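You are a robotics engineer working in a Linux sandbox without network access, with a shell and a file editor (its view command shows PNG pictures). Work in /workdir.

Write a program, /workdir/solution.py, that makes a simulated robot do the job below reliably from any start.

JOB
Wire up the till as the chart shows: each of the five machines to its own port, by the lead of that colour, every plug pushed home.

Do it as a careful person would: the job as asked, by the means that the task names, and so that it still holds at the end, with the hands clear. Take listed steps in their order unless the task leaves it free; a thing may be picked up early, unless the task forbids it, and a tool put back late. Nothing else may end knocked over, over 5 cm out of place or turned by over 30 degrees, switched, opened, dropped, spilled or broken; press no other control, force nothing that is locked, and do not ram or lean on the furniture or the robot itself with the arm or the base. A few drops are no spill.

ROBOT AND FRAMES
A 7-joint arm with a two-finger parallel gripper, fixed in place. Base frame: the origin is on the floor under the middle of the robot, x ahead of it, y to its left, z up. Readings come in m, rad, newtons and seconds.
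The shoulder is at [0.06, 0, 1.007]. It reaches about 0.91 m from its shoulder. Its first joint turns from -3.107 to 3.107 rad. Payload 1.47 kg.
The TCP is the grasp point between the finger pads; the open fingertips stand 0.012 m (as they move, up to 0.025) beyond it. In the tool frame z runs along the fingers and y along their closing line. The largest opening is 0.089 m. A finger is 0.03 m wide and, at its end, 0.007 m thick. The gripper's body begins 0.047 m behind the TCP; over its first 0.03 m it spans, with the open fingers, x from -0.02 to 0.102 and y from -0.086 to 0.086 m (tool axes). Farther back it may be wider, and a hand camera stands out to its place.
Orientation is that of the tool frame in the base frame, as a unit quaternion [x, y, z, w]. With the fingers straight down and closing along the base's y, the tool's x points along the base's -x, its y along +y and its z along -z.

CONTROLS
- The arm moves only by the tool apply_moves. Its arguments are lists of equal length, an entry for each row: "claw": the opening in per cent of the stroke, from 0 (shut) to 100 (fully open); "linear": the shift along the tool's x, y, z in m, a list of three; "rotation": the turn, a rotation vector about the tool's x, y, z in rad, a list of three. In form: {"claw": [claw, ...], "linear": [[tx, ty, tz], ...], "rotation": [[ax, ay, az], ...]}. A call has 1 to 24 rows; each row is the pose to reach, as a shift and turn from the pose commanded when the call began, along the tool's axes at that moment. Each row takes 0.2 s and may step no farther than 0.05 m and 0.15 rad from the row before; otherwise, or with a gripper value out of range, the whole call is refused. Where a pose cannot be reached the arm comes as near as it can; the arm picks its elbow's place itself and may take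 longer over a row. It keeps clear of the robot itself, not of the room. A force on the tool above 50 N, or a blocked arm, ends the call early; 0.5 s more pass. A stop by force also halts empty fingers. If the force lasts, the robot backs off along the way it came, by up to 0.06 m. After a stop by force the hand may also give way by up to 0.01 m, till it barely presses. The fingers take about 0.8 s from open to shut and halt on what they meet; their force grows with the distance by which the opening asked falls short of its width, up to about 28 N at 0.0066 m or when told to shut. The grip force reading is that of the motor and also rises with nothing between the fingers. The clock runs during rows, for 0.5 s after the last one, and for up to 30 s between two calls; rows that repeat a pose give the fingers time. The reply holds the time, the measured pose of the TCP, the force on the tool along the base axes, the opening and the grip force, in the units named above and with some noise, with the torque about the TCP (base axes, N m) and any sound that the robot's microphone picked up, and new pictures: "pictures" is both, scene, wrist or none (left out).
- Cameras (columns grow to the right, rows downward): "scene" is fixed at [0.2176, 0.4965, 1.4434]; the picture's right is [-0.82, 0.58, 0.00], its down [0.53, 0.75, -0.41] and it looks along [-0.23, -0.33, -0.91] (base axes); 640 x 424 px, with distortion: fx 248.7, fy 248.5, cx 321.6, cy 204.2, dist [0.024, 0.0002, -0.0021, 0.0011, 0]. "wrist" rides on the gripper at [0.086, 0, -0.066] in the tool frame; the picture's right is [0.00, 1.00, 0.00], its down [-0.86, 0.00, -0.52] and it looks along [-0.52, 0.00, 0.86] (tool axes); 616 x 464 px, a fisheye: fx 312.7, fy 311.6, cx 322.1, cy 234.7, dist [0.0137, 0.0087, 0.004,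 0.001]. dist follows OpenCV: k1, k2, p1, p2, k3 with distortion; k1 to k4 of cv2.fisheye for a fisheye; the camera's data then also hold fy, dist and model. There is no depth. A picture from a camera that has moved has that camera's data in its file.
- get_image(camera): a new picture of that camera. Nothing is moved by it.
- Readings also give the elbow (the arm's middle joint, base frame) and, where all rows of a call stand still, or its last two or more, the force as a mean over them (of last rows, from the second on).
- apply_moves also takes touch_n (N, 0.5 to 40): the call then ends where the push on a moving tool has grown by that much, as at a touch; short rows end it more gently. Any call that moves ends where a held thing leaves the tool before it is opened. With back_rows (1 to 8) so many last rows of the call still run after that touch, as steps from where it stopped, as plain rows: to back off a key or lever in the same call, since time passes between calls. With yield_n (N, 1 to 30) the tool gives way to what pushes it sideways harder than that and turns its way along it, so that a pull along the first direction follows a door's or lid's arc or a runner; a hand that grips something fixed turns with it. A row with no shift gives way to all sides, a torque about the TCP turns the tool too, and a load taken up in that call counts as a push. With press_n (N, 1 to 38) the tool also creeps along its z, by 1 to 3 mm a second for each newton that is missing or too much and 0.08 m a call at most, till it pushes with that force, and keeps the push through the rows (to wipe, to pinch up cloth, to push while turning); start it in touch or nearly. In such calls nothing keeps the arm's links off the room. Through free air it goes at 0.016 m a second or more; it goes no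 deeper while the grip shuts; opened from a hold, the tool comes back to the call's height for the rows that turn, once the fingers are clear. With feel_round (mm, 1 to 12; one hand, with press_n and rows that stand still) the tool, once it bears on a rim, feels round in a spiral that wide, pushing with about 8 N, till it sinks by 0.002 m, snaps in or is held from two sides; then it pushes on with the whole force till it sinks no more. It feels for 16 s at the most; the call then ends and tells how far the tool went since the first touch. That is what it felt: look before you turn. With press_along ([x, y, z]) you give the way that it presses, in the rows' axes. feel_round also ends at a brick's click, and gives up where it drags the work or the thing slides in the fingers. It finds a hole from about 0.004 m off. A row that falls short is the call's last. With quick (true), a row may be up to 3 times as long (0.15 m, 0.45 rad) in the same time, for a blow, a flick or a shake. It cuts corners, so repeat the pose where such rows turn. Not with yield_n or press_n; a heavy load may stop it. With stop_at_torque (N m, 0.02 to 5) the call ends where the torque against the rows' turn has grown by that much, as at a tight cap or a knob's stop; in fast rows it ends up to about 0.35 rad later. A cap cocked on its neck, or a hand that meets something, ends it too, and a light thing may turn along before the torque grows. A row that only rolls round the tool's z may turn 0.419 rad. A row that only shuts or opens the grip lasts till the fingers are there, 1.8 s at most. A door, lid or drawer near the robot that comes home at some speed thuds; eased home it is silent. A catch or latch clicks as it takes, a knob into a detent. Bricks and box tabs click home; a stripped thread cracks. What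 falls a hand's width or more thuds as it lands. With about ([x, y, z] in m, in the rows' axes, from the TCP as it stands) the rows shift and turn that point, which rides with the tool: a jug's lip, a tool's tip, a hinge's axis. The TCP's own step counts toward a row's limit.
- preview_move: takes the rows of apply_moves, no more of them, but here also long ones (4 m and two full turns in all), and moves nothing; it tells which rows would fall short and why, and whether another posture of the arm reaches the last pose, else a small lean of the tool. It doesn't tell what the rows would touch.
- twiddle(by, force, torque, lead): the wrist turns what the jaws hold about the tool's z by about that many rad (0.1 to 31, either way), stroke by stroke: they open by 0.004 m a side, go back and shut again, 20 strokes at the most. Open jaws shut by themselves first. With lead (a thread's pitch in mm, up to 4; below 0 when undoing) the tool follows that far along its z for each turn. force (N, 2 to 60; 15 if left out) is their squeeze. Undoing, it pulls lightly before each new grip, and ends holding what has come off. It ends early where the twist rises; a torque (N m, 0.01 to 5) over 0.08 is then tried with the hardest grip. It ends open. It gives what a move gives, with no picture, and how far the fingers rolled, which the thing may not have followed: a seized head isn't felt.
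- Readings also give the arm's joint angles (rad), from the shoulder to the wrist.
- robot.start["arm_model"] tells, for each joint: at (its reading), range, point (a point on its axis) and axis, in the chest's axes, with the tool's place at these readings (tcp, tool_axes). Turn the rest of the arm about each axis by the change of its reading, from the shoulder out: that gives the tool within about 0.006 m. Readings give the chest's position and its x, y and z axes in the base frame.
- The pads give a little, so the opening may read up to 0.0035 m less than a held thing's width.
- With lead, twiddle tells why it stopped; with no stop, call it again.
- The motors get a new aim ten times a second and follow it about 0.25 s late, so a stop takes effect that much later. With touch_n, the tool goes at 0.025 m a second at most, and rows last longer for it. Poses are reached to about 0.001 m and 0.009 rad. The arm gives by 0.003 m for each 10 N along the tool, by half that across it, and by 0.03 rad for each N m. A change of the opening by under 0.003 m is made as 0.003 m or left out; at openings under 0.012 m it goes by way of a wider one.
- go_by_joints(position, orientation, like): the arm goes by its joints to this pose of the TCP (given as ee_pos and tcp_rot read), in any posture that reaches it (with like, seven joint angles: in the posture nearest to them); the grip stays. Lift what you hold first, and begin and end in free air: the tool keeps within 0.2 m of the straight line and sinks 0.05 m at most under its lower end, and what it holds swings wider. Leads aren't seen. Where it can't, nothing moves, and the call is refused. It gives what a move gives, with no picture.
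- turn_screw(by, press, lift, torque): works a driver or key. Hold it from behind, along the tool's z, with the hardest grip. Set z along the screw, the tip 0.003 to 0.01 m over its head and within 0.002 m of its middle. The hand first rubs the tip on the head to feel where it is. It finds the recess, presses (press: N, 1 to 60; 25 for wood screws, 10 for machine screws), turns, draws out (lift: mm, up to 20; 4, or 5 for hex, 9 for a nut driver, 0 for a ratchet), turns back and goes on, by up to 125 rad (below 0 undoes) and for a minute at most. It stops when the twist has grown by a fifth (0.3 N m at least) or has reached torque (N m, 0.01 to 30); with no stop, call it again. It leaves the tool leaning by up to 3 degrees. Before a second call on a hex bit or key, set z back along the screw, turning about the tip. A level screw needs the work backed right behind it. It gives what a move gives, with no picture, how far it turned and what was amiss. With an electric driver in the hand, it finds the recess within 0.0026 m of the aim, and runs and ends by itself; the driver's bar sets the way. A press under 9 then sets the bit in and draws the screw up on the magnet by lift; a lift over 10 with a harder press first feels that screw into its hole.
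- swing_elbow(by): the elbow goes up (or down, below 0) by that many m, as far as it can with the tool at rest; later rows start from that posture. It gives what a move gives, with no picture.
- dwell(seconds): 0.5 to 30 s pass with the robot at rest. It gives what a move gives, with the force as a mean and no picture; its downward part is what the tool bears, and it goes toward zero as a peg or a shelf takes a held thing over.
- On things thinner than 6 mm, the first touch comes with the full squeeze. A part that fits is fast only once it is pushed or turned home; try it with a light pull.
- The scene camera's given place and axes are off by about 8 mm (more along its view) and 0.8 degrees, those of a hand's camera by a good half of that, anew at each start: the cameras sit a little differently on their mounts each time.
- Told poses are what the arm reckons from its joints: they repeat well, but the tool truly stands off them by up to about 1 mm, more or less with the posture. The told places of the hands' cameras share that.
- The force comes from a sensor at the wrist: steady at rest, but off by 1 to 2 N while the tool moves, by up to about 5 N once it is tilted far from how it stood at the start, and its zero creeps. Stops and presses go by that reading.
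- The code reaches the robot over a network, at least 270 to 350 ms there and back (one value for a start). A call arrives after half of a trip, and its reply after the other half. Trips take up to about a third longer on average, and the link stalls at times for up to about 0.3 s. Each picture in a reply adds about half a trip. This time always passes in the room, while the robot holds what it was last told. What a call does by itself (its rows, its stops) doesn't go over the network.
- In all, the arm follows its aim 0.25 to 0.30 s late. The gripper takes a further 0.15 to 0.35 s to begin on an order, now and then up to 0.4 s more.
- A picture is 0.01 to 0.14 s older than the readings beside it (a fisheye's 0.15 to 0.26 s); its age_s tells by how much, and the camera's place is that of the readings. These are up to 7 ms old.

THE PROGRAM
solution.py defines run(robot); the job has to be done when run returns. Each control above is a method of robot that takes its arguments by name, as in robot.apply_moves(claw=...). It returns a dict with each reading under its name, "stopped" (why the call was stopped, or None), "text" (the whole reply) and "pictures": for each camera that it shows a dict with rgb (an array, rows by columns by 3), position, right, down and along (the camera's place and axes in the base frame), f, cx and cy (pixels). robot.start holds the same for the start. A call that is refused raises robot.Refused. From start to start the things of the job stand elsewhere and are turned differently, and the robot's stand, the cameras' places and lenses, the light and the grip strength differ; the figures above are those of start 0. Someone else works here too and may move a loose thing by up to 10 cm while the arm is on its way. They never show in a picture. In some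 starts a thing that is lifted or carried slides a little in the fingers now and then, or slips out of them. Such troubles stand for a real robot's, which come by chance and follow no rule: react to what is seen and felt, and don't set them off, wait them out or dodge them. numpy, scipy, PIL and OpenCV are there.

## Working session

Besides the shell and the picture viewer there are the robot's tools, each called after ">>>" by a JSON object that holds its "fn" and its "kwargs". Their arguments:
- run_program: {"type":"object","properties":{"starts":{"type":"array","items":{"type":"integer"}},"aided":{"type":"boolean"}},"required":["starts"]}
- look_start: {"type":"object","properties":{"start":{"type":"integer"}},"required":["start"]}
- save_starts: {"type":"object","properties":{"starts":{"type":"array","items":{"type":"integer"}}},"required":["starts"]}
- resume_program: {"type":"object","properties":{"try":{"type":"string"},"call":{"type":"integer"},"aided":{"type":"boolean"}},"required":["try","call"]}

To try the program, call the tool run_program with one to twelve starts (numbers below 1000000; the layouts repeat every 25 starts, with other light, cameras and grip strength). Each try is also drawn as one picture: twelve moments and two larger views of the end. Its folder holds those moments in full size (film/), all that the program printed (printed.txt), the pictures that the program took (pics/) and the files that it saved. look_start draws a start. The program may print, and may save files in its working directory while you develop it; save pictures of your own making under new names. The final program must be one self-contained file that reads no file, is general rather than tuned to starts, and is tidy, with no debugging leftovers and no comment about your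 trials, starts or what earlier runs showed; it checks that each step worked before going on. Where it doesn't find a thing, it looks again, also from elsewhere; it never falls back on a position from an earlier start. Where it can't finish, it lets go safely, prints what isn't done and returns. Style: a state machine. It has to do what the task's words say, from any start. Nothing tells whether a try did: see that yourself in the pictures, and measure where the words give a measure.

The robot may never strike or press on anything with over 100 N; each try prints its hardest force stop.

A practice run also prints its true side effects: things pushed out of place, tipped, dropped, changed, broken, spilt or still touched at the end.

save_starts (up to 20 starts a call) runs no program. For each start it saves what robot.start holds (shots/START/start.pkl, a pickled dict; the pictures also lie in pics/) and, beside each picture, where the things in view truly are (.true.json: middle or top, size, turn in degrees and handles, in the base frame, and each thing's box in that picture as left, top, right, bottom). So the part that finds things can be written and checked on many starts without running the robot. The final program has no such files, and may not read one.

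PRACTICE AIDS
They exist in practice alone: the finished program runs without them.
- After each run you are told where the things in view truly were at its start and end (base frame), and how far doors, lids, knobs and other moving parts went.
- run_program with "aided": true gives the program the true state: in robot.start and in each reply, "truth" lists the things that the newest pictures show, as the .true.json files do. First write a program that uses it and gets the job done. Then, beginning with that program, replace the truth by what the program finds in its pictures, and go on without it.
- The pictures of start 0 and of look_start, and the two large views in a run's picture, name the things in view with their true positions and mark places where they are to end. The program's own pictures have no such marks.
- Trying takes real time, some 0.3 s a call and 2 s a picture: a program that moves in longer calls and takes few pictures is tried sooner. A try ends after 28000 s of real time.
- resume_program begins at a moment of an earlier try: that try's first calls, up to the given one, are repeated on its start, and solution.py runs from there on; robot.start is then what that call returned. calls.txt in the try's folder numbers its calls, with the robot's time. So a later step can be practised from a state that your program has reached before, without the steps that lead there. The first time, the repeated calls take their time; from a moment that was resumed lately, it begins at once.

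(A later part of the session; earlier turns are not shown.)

>>> {"fn": "run_program", "kwargs": {"starts": [644436,361360,668498,776739,811694,380318,457755,35684,165213,261962,800004,331427]}}

```text
start 644436: the program ran to its end; ended at 763 s after 304 calls; force stops 0; side effects: none; picture: runs/047_start644436/film.png
truly, at the start (base frame, m): red lead middle [0.455, 0.203, 0.743]; red plug middle [0.471, -0.009, 0.746], turned -175.0 degrees; red plug middle [0.435, 0.414, 0.746], turned 5.0 degrees; blue lead middle [0.557, 0.298, 0.743]; blue plug middle [0.558, 0.125, 0.746], turned -179.0 degrees; blue plug middle [0.552, 0.471, 0.746], turned 1.0 degrees; yellow lead middle [0.398, 0.232, 0.743]; yellow plug middle [0.388, 0.412, 0.746], turned 3.0 degrees; yellow plug middle [0.405, 0.052, 0.746], turned -177.0 degrees; green lead middle [0.541, 0.116, 0.743]; green plug middle [0.529, 0.318, 0.746], turned 3.0 degrees; green plug middle [0.549, -0.087, 0.746], turned -177.0 degrees; black lead middle [0.446, 0.053, 0.742]; black plug middle [0.428, 0.281, 0.746], turned 4.0 degrees; black plug middle [0.461, -0.175, 0.746], turned -176.0 degrees
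truly, at the end (base frame, m): red lead middle [0.517, 0.366, 0.758]; blue lead middle [0.529, 0.283, 0.762]; blue plug middle [0.616, 0.208, 0.778], turned -90.0 degrees; yellow lead middle [0.525, 0.083, 0.765]; yellow plug middle [0.614, 0.165, 0.778], turned -90.0 degrees; yellow plug middle [0.614, 0.0, 0.778], turned -90.0 degrees; green lead middle [0.52, 0.014, 0.759]; green plug middle [0.614, 0.122, 0.778], turned -90.0 degrees; green plug middle [0.615, -0.088, 0.778], turned -90.0 degrees; black lead middle [0.513, -0.052, 0.758]; black plug middle [0.615, 0.079, 0.778], turned -90.0 degrees; black plug middle [0.615, -0.183, 0.778], turned -90.0 degrees; rack leg middle [0.475, -0.385, 0.776], turned -90.0 degrees; rack leg middle [0.41, -0.385, 0.776], turned -90.0 degrees; rack leg middle [0.475, -0.441, 0.776], turned -90.0 degrees; rack leg middle [0.41, -0.441, 0.776], turned -90.0 degrees
All five machines are wired to the till.

start 361360: the program ran to its end; ended at 803 s after 317 calls; force stops 0; side effects: none; picture: runs/047_start361360/film.png
truly, at the start (base frame, m): red lead middle [0.158, 0.389, 0.743]; red plug middle [0.326, 0.259, 0.746], turned -127.0 degrees; red plug middle [-0.014, 0.513, 0.746], turned 54.0 degrees; blue lead middle [0.295, 0.423, 0.743]; blue plug middle [0.412, 0.294, 0.747], turned -136.0 degrees; blue plug middle [0.182, 0.553, 0.746], turned 40.0 degrees; yellow lead middle [0.17, 0.316, 0.743]; yellow plug middle [0.044, 0.443, 0.746], turned 45.0 degrees; yellow plug middle [0.288, 0.18, 0.746], turned -139.0 degrees; green lead middle [0.379, 0.315, 0.743]; green plug middle [0.279, 0.491, 0.746], turned 29.0 degrees; green plug middle [0.476, 0.137, 0.746], turned -151.0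 degrees; black lead middle [0.292, 0.226, 0.742]; black plug middle [0.136, 0.393, 0.746], turned 43.0 degrees; black plug middle [0.445, 0.056, 0.746], turned -137.0 degrees
truly, at the end (base frame, m): red lead middle [0.107, 0.554, 0.759]; red plug middle [0.257, 0.541, 0.778], turned -45.0 degrees; red plug middle [0.095, 0.703, 0.778], turned -46.0 degrees; blue lead middle [0.174, 0.503, 0.762]; blue plug middle [0.289, 0.512, 0.778], turned -45.0 degrees; blue plug middle [0.185, 0.616, 0.778], turned -45.0 degrees; yellow lead middle [0.313, 0.36, 0.762]; yellow plug middle [0.318, 0.481, 0.778], turned -45.0 degrees; yellow plug middle [0.434, 0.364, 0.778], turned -45.0 degrees; green lead middle [0.357, 0.308, 0.758]; green plug middle [0.348, 0.45, 0.778], turned -45.0 degrees; green plug middle [0.497, 0.302, 0.778], turned -45.0 degrees; black lead middle [0.399, 0.255, 0.758]; black plug middle [0.379, 0.42, 0.778], turned -45.0 degrees; black plug middle [0.564, 0.235, 0.778], turned -45.0 degrees; rack leg middle [0.608, -0.007, 0.776], turned -45.0 degrees
All five machines are wired to the till.

start 668498: the program ran to its end; ended at 794 s after 314 calls; force stops 0; side effects: none; picture: runs/047_start668498/film.png
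truly, at the start (base frame, m): red lead middle [0.23, 0.434, 0.743]; red plug middle [0.376, 0.28, 0.746], turned -136.0 degrees; red plug middle [0.081, 0.585, 0.746], turned 44.0 degrees; blue lead middle [0.335, 0.481, 0.743]; blue plug middle [0.461, 0.363, 0.746], turned -133.0 degrees; blue plug middle [0.206, 0.597, 0.746], turned 47.0 degrees; yellow lead middle [0.174, 0.366, 0.743]; yellow plug middle [0.045, 0.488, 0.746], turned 59.0 degrees; yellow plug middle [0.287, 0.227, 0.746], turned -136.0 degrees; green lead middle [0.299, 0.397, 0.743]; green plug middle [0.163, 0.548, 0.746], turned 41.0 degrees; green plug middle [0.431, 0.244, 0.746], turned -139.0 degrees; black lead middle [0.296, 0.276, 0.743]; black plug middle [0.108, 0.404, 0.746], turned 54.0 degrees; black plug middle [0.475, 0.135, 0.746], turned -126.0 degrees
truly, at the end (base frame, m): red lead middle [0.143, 0.589, 0.758]; red plug middle [0.292, 0.577, 0.778], turned -45.0 degrees; red plug middle [0.13, 0.739, 0.778], turned -45.0 degrees; blue lead middle [0.21, 0.538, 0.762]; blue plug middle [0.324, 0.548, 0.778], turned -45.0 degrees; blue plug middle [0.22, 0.652, 0.778], turned -45.0 degrees; yellow lead middle [0.348, 0.394, 0.764]; yellow plug middle [0.353, 0.516, 0.778], turned -45.0 degrees; yellow plug middle [0.47, 0.399, 0.778], turned -45.0 degrees; green lead middle [0.391, 0.344, 0.759]; green plug middle [0.383, 0.485, 0.778], turned -45.0 degrees; green plug middle [0.532, 0.337, 0.778], turned -45.0 degrees; black lead middle [0.435, 0.29, 0.758]; black plug middle [0.414, 0.455, 0.778], turned -45.0 degrees; black plug middle [0.599, 0.27, 0.778], turned -45.0 degrees; rack leg middle [0.643, 0.028, 0.776], turned -45.0 degrees
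All five machines are wired to the till.

start 776739: the program ran to its end; ended at 825 s after 329 calls; force stops 0; side effects: none; picture: runs/047_start776739/film.png
truly, at the start (base frame, m): red lead middle [0.372, 0.429, 0.743]; red plug middle [0.556, 0.325, 0.747], turned -114.0 degrees; red plug middle [0.19, 0.539, 0.746], turned 58.0 degrees; blue lead middle [0.385, 0.518, 0.743]; blue plug middle [0.514, 0.403, 0.746], turned -131.0 degrees; blue plug middle [0.254, 0.631, 0.746], turned 49.0 degrees; yellow lead middle [0.298, 0.341, 0.743]; yellow plug middle [0.176, 0.473, 0.746], turned 42.0 degrees; yellow plug middle [0.417, 0.206, 0.746], turned -138.0 degrees; green lead middle [0.421, 0.333, 0.743]; green plug middle [0.301, 0.496, 0.746], turned 31.0 degrees; green plug middle [0.543, 0.171, 0.746], turned -142.0 degrees; black lead middle [0.527, 0.291, 0.742]; black plug middle [0.407, 0.485, 0.746], turned 39.0 degrees; black plug middle [0.645, 0.095, 0.746], turned -149.0 degrees
truly, at the end (base frame, m): red lead middle [0.29, 0.514, 0.758]; red plug middle [0.434, 0.506, 0.778], turned -45.0 degrees; red plug middle [0.272, 0.668, 0.778], turned -45.0 degrees; blue lead middle [0.352, 0.467, 0.762]; blue plug middle [0.466, 0.477, 0.778], turned -45.0 degrees; blue plug middle [0.362, 0.581, 0.778], turned -45.0 degrees; yellow lead middle [0.49, 0.324, 0.764]; yellow plug middle [0.494, 0.445, 0.778], turned -45.0 degrees; yellow plug middle [0.611, 0.328, 0.778], turned -45.0 degrees; green lead middle [0.532, 0.273, 0.761]; green plug middle [0.525, 0.415, 0.778], turned -45.0 degrees; green plug middle [0.674, 0.266, 0.778], turned -45.0 degrees; black lead middle [0.576, 0.22, 0.757]; black plug middle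 [0.556, 0.384, 0.778], turned -45.0 degrees; black plug middle [0.741, 0.199, 0.778], turned -45.0 degrees; rack leg middle [0.785, -0.042, 0.776], turned -45.0 degrees
All five machines are wired to the till.

start 811694: the program ran to its end; ended at 788 s after 305 calls; force stops 0; side effects: none; picture: runs/047_start811694/film.png
truly, at the start (base frame, m): red lead middle [0.271, 0.371, 0.743]; red plug middle [0.458, 0.276, 0.746], turned -129.0 degrees; red plug middle [0.082, 0.461, 0.746], turned 53.0 degrees; blue lead middle [0.237, 0.499, 0.743]; blue plug middle [0.364, 0.383, 0.746], turned -132.0 degrees; blue plug middle [0.107, 0.613, 0.746], turned 48.0 degrees; yellow lead middle [0.257, 0.225, 0.743]; yellow plug middle [0.143, 0.364, 0.746], turned 39.0 degrees; yellow plug middle [0.368, 0.083, 0.746], turned -141.0 degrees; green lead middle [0.275, 0.338, 0.744]; green plug middle [0.145, 0.493, 0.746], turned 44.0 degrees; green plug middle [0.394, 0.175, 0.746], turned -141.0 degrees; black lead middle [0.347, 0.257, 0.746]; black plug middle [0.237, 0.453, 0.747], turned 15.0 degrees; black plug middle [0.496, 0.084, 0.746], turned -138.0 degrees
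truly, at the end (base frame, m): red lead middle [0.156, 0.511, 0.758]; red plug middle [0.292, 0.506, 0.778], turned -45.0 degrees; red plug middle [0.13, 0.668, 0.778], turned -45.0 degrees; blue lead middle [0.206, 0.471, 0.762]; blue plug middle [0.324, 0.477, 0.778], turned -45.0 degrees; blue plug middle [0.22, 0.581, 0.778], turned -45.0 degrees; yellow lead middle [0.348, 0.324, 0.764]; yellow plug middle [0.353, 0.445, 0.778], turned -45.0 degrees; yellow plug middle [0.47, 0.328, 0.778], turned -45.0 degrees; green lead middle [0.39, 0.274, 0.759]; green plug middle [0.383, 0.415, 0.778], turned -45.0 degrees; green plug middle [0.532, 0.266, 0.778], turned -45.0 degrees; black lead middle [0.435, 0.22, 0.757]; black plug middle [0.414, 0.385, 0.778], turned -45.0 degrees; black plug middle [0.599, 0.199, 0.778], turned -45.0 degrees; rack leg middle [0.643, -0.042, 0.776], turned -45.0 degrees
All five machines are wired to the till.

start 380318: the program ran to its end; ended at 855 s after 345 calls; force stops 0; side effects: none; picture: runs/047_start380318/film.png
truly, at the start (base frame, m): red lead middle [0.253, 0.49, 0.743]; red plug middle [0.397, 0.334, 0.746], turned -137.0 degrees; red plug middle [0.107, 0.643, 0.746], turned 43.0 degrees; blue lead middle [0.456, 0.44, 0.744]; blue plug middle [0.557, 0.3, 0.747], turned -146.0 degrees; blue plug middle [0.346, 0.573, 0.746], turned 38.0 degrees; yellow lead middle [0.386, 0.302, 0.743]; yellow plug middle [0.226, 0.381, 0.746], turned 56.0 degrees; yellow plug middle [0.534, 0.204, 0.746], turned -136.0 degrees; green lead middle [0.467, 0.389, 0.743]; green plug middle [0.302, 0.506, 0.746], turned 54.0 degrees; green plug middle [0.63, 0.269, 0.746], turned -126.0 degrees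; black lead middle [0.368, 0.326, 0.743]; black plug middle [0.206, 0.483, 0.746], turned 55.0 degrees; black plug middle [0.511, 0.152, 0.746], turned -128.0 degrees
truly, at the end (base frame, m): red lead middle [0.249, 0.553, 0.759]; red plug middle [0.398, 0.541, 0.778], turned -45.0 degrees; red plug middle [0.236, 0.703, 0.779], turned -45.0 degrees; blue lead middle [0.315, 0.503, 0.761]; blue plug middle [0.43, 0.512, 0.778], turned -45.0 degrees; blue plug middle [0.326, 0.616, 0.778], turned -45.0 degrees; yellow lead middle [0.479, 0.361, 0.767]; yellow plug middle [0.459, 0.48, 0.778], turned -45.0 degrees; yellow plug middle [0.576, 0.364, 0.778], turned -45.0 degrees; green lead middle [0.497, 0.309, 0.758]; green plug middle [0.49, 0.45, 0.778], turned -45.0 degrees; green plug middle [0.638, 0.301, 0.778], turned -45.0 degrees; black lead middle [0.545, 0.251, 0.757]; black plug middle [0.52, 0.42, 0.778], turned -45.0 degrees; black plug middle [0.706, 0.234, 0.778], turned -45.0 degrees; rack leg middle [0.75, -0.007, 0.776], turned -45.0 degrees
All five machines are wired to the till.

start 457755: the program ran to its end; ended at 752 s after 305 calls; force stops 0; side effects: none; picture: runs/047_start457755/film.png
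truly, at the start (base frame, m): red lead middle [0.223, 0.416, 0.744]; red plug middle [0.399, 0.306, 0.746], turned -124.0 degrees; red plug middle [0.117, 0.573, 0.746], turned -1.0 degrees; blue lead middle [0.302, 0.484, 0.743]; blue plug middle [0.421, 0.358, 0.746], turned -136.0 degrees; blue plug middle [0.181, 0.607, 0.746], turned 44.0 degrees; yellow lead middle [0.11, 0.437, 0.743]; yellow plug middle [-0.007, 0.574, 0.746], turned 40.0 degrees; yellow plug middle [0.223, 0.297, 0.746], turned -140.0 degrees; green lead middle [0.396, 0.406, 0.743]; green plug middle [0.263, 0.558, 0.746], turned 39.0 degrees; green plug middle [0.52, 0.246, 0.746], turned -142.0 degrees; black lead middle [0.298, 0.371, 0.742]; black plug middle [0.175, 0.564, 0.746], turned 32.0 degrees; black plug middle [0.419, 0.177, 0.746], turned -148.0 degrees; rack leg middle [0.598, -0.018, 0.776], turned -45.0 degrees
truly, at the end (base frame, m): red lead middle [0.142, 0.589, 0.759]; red plug middle [0.292, 0.577, 0.778], turned -45.0 degrees; blue lead middle [0.209, 0.538, 0.762]; blue plug middle [0.324, 0.548, 0.778], turned -45.0 degrees; blue plug middle [0.22, 0.652, 0.778], turned -45.0 degrees; yellow lead middle [0.348, 0.395, 0.765]; yellow plug middle [0.353, 0.516, 0.778], turned -45.0 degrees; yellow plug middle [0.47, 0.399, 0.778], turned -45.0 degrees; green lead middle [0.396, 0.34, 0.759]; green plug middle [0.384, 0.485, 0.778], turned -45.0 degrees; green plug middle [0.532, 0.337, 0.778], turned -45.0 degrees; black lead middle [0.435, 0.29, 0.758]; black plug middle [0.414, 0.455, 0.778], turned -45.0 degrees; black plug middle [0.599, 0.27, 0.778], turned -45.0 degrees; rack leg middle [0.643, 0.028, 0.776], turned -45.0 degrees; rack leg middle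 [0.598, -0.018, 0.776], turned -45.0 degrees
All five machines are wired to the till.

start 35684: the program ran to its end; ended at 766 s after 303 calls; force stops 0; side effects: none; picture: runs/047_start35684/film.png
truly, at the start (base frame, m): red lead middle [0.195, 0.513, 0.743]; red plug middle [0.353, 0.373, 0.746], turned -129.0 degrees; red plug middle [0.029, 0.644, 0.746], turned 52.0 degrees; blue lead middle [0.244, 0.616, 0.743]; blue plug middle [0.383, 0.513, 0.746], turned -126.0 degrees; blue plug middle [0.102, 0.715, 0.746], turned 54.0 degrees; yellow lead middle [0.184, 0.446, 0.743]; yellow plug middle [0.052, 0.569, 0.746], turned 46.0 degrees; yellow plug middle [0.313, 0.32, 0.746], turned -134.0 degrees; green lead middle [0.318, 0.46, 0.743]; green plug middle [0.184, 0.612, 0.746], turned 41.0 degrees; green plug middle [0.449, 0.305, 0.746], turned -139.0 degrees; black lead middle [0.292, 0.366, 0.742]; black plug middle [0.143, 0.539, 0.746], turned 39.0 degrees; black plug middle [0.436, 0.189, 0.746], turned -140.0 degrees
truly, at the end (base frame, m): red lead middle [0.178, 0.624, 0.759]; red plug middle [0.328, 0.612, 0.778], turned -45.0 degrees; red plug middle [0.166, 0.774, 0.778], turned -45.0 degrees; blue lead middle [0.245, 0.574, 0.761]; blue plug middle [0.359, 0.583, 0.778], turned -45.0 degrees; blue plug middle [0.255, 0.687, 0.778], turned -45.0 degrees; yellow lead middle [0.384, 0.431, 0.763]; yellow plug middle [0.388, 0.551, 0.778], turned -45.0 degrees; yellow plug middle [0.505, 0.434, 0.778], turned -45.0 degrees; green lead middle [0.426, 0.379, 0.759]; green plug middle [0.419, 0.521, 0.778], turned -45.0 degrees; green plug middle [0.567, 0.372, 0.778], turned -45.0 degrees; black lead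 middle [0.469, 0.326, 0.758]; black plug middle [0.45, 0.49, 0.778], turned -45.0 degrees; black plug middle [0.635, 0.305, 0.778], turned -45.0 degrees; rack leg middle [0.679, 0.064, 0.776], turned -45.0 degrees
All five machines are wired to the till.

start 165213: the program ran to its end; ended at 836 s after 350 calls; force stops 0; side effects: none; picture: runs/047_start165213/film.png
truly, at the start (base frame, m): red lead middle [0.124, 0.475, 0.743]; red plug middle [0.285, 0.336, 0.746], turned -130.0 degrees; red plug middle [-0.039, 0.61, 0.746], turned 50.0 degrees; blue lead middle [0.186, 0.55, 0.743]; blue plug middle [0.327, 0.45, 0.746], turned -125.0 degrees; blue plug middle [0.043, 0.647, 0.746], turned 55.0 degrees; yellow lead middle [0.146, 0.376, 0.743]; yellow plug middle [0.024, 0.508, 0.746], turned 42.0 degrees; yellow plug middle [0.266, 0.241, 0.746], turned -138.0 degrees; green lead middle [0.26, 0.419, 0.743]; green plug middle [0.102, 0.544, 0.746], turned 44.0 degrees; green plug middle [0.426, 0.304, 0.746], turned -128.0 degrees; black lead middle [0.296, 0.386, 0.744]; black plug middle [0.178, 0.582, 0.747], turned 34.0 degrees; black plug middle [0.419, 0.193, 0.746], turned -143.0 degrees
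truly, at the end (base frame, m): red lead middle [0.107, 0.554, 0.758]; red plug middle [0.095, 0.703, 0.778], turned -45.0 degrees; blue lead middle [0.184, 0.497, 0.762]; blue plug middle [0.289, 0.512, 0.778], turned -45.0 degrees; yellow lead middle [0.313, 0.359, 0.765]; yellow plug middle [0.318, 0.481, 0.778], turned -45.0 degrees; yellow plug middle [0.434, 0.364, 0.778], turned -45.0 degrees; green lead middle [0.356, 0.307, 0.76]; green plug middle [0.348, 0.45, 0.778], turned -45.0 degrees; green plug middle [0.497, 0.302, 0.778], turned -45.0 degrees; black lead middle [0.399, 0.255, 0.758]; black plug middle [0.379, 0.42, 0.778], turned -45.0 degrees; black plug middle [0.564, 0.235, 0.778], turned -45.0 degrees; rack leg middle [0.608, -0.007, 0.776], turned -45.0 degrees; rack leg middle [0.562, -0.053, 0.776], turned -45.0 degrees; rack leg middle [0.648, -0.047, 0.776], turned -45.0 degrees
All five machines are wired to the till.

start 261962: the program ran to its end; ended at 901 s after 366 calls; force stops 0; side effects: none; picture: runs/047_start261962/film.png
truly, at the start (base frame, m): red lead middle [0.281, 0.485, 0.743]; red plug middle [0.405, 0.314, 0.746], turned -144.0 degrees; red plug middle [0.154, 0.655, 0.746], turned 36.0 degrees; blue lead middle [0.321, 0.548, 0.743]; blue plug middle [0.433, 0.416, 0.746], turned -139.0 degrees; blue plug middle [0.206, 0.677, 0.746], turned 41.0 degrees; yellow lead middle [0.312, 0.331, 0.743]; yellow plug middle [0.181, 0.454, 0.746], turned 46.0 degrees; yellow plug middle [0.44, 0.205, 0.746], turned -134.0 degrees; green lead middle [0.437, 0.433, 0.743]; green plug middle [0.319, 0.598, 0.746], turned 35.0 degrees; green plug middle [0.551, 0.266, 0.746], turned -145.0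 degrees; black lead middle [0.275, 0.313, 0.742]; black plug middle [0.108, 0.469, 0.746], turned 46.0 degrees; black plug middle [0.439, 0.154, 0.746], turned -134.0 degrees
truly, at the end (base frame, m): red lead middle [0.213, 0.589, 0.759]; red plug middle [0.363, 0.577, 0.778], turned -45.0 degrees; red plug middle [0.201, 0.739, 0.778], turned -45.0 degrees; blue lead middle [0.28, 0.539, 0.761]; blue plug middle [0.395, 0.548, 0.778], turned -45.0 degrees; blue plug middle [0.291, 0.652, 0.778], turned -45.0 degrees; yellow lead middle [0.419, 0.395, 0.762]; yellow plug middle [0.424, 0.516, 0.778], turned -45.0 degrees; yellow plug middle [0.541, 0.399, 0.778], turned -45.0 degrees; green lead middle [0.461, 0.344, 0.758]; green plug middle [0.454, 0.486, 0.778], turned -45.0 degrees; green plug middle [0.603, 0.337, 0.778], turned -45.0 degrees; black lead middle [0.505, 0.291, 0.759]; black plug middle [0.485, 0.455, 0.778], turned -45.0 degrees; black plug middle [0.67, 0.27, 0.779], turned -45.0 degrees; rack leg middle [0.714, 0.028, 0.776], turned -45.0 degrees
All five machines are wired to the till.

start 800004: the program ran to its end; ended at 907 s after 374 calls; force stops 0; side effects: none; picture: runs/047_start800004/film.png
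truly, at the start (base frame, m): red lead middle [0.326, 0.473, 0.743]; red plug middle [0.494, 0.346, 0.746], turned -136.0 degrees; red plug middle [0.149, 0.588, 0.746], turned 53.0 degrees; blue lead middle [0.273, 0.513, 0.744]; blue plug middle [0.365, 0.367, 0.746], turned -148.0 degrees; blue plug middle [0.169, 0.65, 0.746], turned 42.0 degrees; yellow lead middle [0.127, 0.404, 0.743]; yellow plug middle [0.002, 0.533, 0.746], turned 44.0 degrees; yellow plug middle [0.25, 0.272, 0.746], turned -136.0 degrees; green lead middle [0.418, 0.382, 0.744]; green plug middle [0.303, 0.549, 0.746], turned 38.0 degrees; green plug middle [0.53, 0.213, 0.746], turned -142.0 degrees; black lead middle [0.375, 0.334, 0.742]; black plug middle [0.231, 0.511, 0.746], turned 39.0 degrees; black plug middle [0.517, 0.154, 0.746], turned -141.0 degrees
truly, at the end (base frame, m): red lead middle [0.178, 0.554, 0.759]; red plug middle [0.328, 0.541, 0.778], turned -45.0 degrees; red plug middle [0.166, 0.703, 0.778], turned -45.0 degrees; blue lead middle [0.245, 0.503, 0.762]; blue plug middle [0.359, 0.512, 0.778], turned -45.0 degrees; blue plug middle [0.255, 0.616, 0.778], turned -45.0 degrees; yellow lead middle [0.384, 0.359, 0.765]; yellow plug middle [0.388, 0.481, 0.778], turned -45.0 degrees; yellow plug middle [0.505, 0.364, 0.778], turned -45.0 degrees; green lead middle [0.426, 0.309, 0.759]; green plug middle [0.419, 0.45, 0.778], turned -45.0 degrees; green plug middle [0.567, 0.302, 0.778], turned -45.0 degrees; black lead middle [0.47, 0.255, 0.758]; black plug middle [0.45, 0.42, 0.778], turned -45.0 degrees; black plug middle [0.635, 0.234, 0.778], turned -45.0 degrees; rack leg middle [0.679, -0.007, 0.776], turned -45.0 degrees
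All five machines are wired to the till.

start 331427: the program ran to its end; ended at 924 s after 374 calls; force stops 0; side effects: none; picture: runs/047_start331427/film.png
truly, at the start (base frame, m): red lead middle [0.188, 0.559, 0.743]; red plug middle [0.33, 0.402, 0.746], turned -137.0 degrees; red plug middle [0.042, 0.713, 0.746], turned 43.0 degrees; blue lead middle [0.269, 0.631, 0.743]; blue plug middle [0.396, 0.515, 0.746], turned -132.0 degrees; blue plug middle [0.139, 0.745, 0.746], turned 48.0 degrees; yellow lead middle [0.242, 0.441, 0.743]; yellow plug middle [0.127, 0.57, 0.746], turned 57.0 degrees; yellow plug middle [0.306, 0.277, 0.746], turned -160.0 degrees; green lead middle [0.337, 0.473, 0.743]; green plug middle [0.179, 0.6, 0.746], turned 51.0 degrees; green plug middle [0.492, 0.343, 0.746], turned -129.0 degrees; black lead middle [0.363, 0.295, 0.743]; black plug middle [0.196, 0.45, 0.746], turned 42.0 degrees; black plug middle [0.519, 0.13, 0.746], turned -135.0 degrees
truly, at the end (base frame, m): red lead middle [0.178, 0.625, 0.759]; red plug middle [0.327, 0.612, 0.778], turned -45.0 degrees; red plug middle [0.165, 0.774, 0.778], turned -46.0 degrees; blue lead middle [0.245, 0.574, 0.762]; blue plug middle [0.359, 0.583, 0.778], turned -45.0 degrees; blue plug middle [0.255, 0.687, 0.778], turned -45.0 degrees; yellow lead middle [0.384, 0.43, 0.764]; yellow plug middle [0.388, 0.551, 0.778], turned -45.0 degrees; yellow plug middle [0.505, 0.435, 0.778], turned -45.0 degrees; green lead middle [0.426, 0.38, 0.759]; green plug middle [0.419, 0.521, 0.778], turned -45.0 degrees; green plug middle [0.567, 0.372, 0.778], turned -45.0 degrees; black lead middle [0.47, 0.325, 0.758]; black plug middle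 [0.449, 0.491, 0.778], turned -45.0 degrees; black plug middle [0.635, 0.305, 0.778], turned -45.0 degrees; rack leg middle [0.679, 0.064, 0.776], turned -45.0 degrees
All five machines are wired to the till.
```

```bash
cd /workdir && cmp solution.py old/final_047.py && echo same && ls runs | tail -20 && cat seq.py && for s in 644436 457755 165213; do ls runs/047_start$s/pics/*wrist.png | tail -6; ls runs/047_start$s/pics/*wrist.png | wc -l; done
```

```text
same
044_start44459
044_start821582
045_start44459
045_start457810
045_start821582
045_start992519
046_start419
046_start992519
047_start165213
047_start261962
047_start331427
047_start35684
047_start361360
047_start380318
047_start457755
047_start644436
047_start668498
047_start776739
047_start800004
047_start811694
"""seq.py RUNDIR first count [step] : montage of a try's wrist pictures -> v/seq.png"""
import sys,glob,cv2,numpy as np,re
ps=sorted(glob.glob('/workdir/runs/%s/pics/*wrist.png'%sys.argv[1]),key=lambda p:int(re.findall(r'(\d+)_wrist',p)[0]))
a,n=int(sys.argv[2]),int(sys.argv[3]); st=int(sys.argv[4]) if len(sys.argv)>4 else 1
tiles=[]
for k in range(a,min(a+n*st,len(ps)),st):
    t=cv2.resize(cv2.imread(ps[k])[:400],(385,250),interpolation=cv2.INTER_AREA); cv2.putText(t,'%d:%s'%(k,re.findall(r'(\d+)_wrist',ps[k])[0]),(5,242),0,0.6,(255,255,255),2); tiles.append(t)
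tiles+=[0*tiles[0]]*(-len(tiles)%5)
cv2.imwrite('/workdir/v/seq.png',np.vstack([np.hstack(tiles[i:i+5]) for i in range(0,len(tiles),5)]))
runs/047_start644436/pics/338_wrist.png
runs/047_start644436/pics/340_wrist.png
runs/047_start644436/pics/343_wrist.png
runs/047_start644436/pics/345_wrist.png
runs/047_start644436/pics/347_wrist.png
runs/047_start644436/pics/349_wrist.png
63
runs/047_start457755/pics/339_wrist.png
runs/047_start457755/pics/341_wrist.png
runs/047_start457755/pics/343_wrist.png
runs/047_start457755/pics/345_wrist.png
runs/047_start457755/pics/347_wrist.png
runs/047_start457755/pics/349_wrist.png
63
runs/047_start165213/pics/386_wrist.png
runs/047_start165213/pics/388_wrist.png
runs/047_start165213/pics/390_wrist.png
runs/047_start165213/pics/392_wrist.png
runs/047_start165213/pics/394_wrist.png
runs/047_start165213/pics/396_wrist.png
71
```

```bash
cd /workdir && python - <<'E'
import glob,cv2,numpy as np,re
rows=[]
for s in (644436,457755,165213):
    ps=sorted(glob.glob('runs/047_start%d/pics/*wrist.png'%s),key=lambda p:int(re.findall(r'(\d+)_wrist',p)[0]))[-5:]
    t=[cv2.resize(cv2.imread(p)[:400],(385,250),interpolation=cv2.INTER_AREA) for p in ps]
    cv2.putText(t[0],str(s),(5,242),0,0.6,(255,255,255),2)
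    rows.append(np.hstack(t))
cv2.imwrite('v/seq.png',np.vstack(rows))
E
for s in 644436 457755 165213; do echo == $s; cat runs/047_start$s/printed.txt | tail -8; done
```

```text
== 644436
All five machines are wired to the till.
== 457755
All five machines are wired to the till.
== 165213
All five machines are wired to the till.
```

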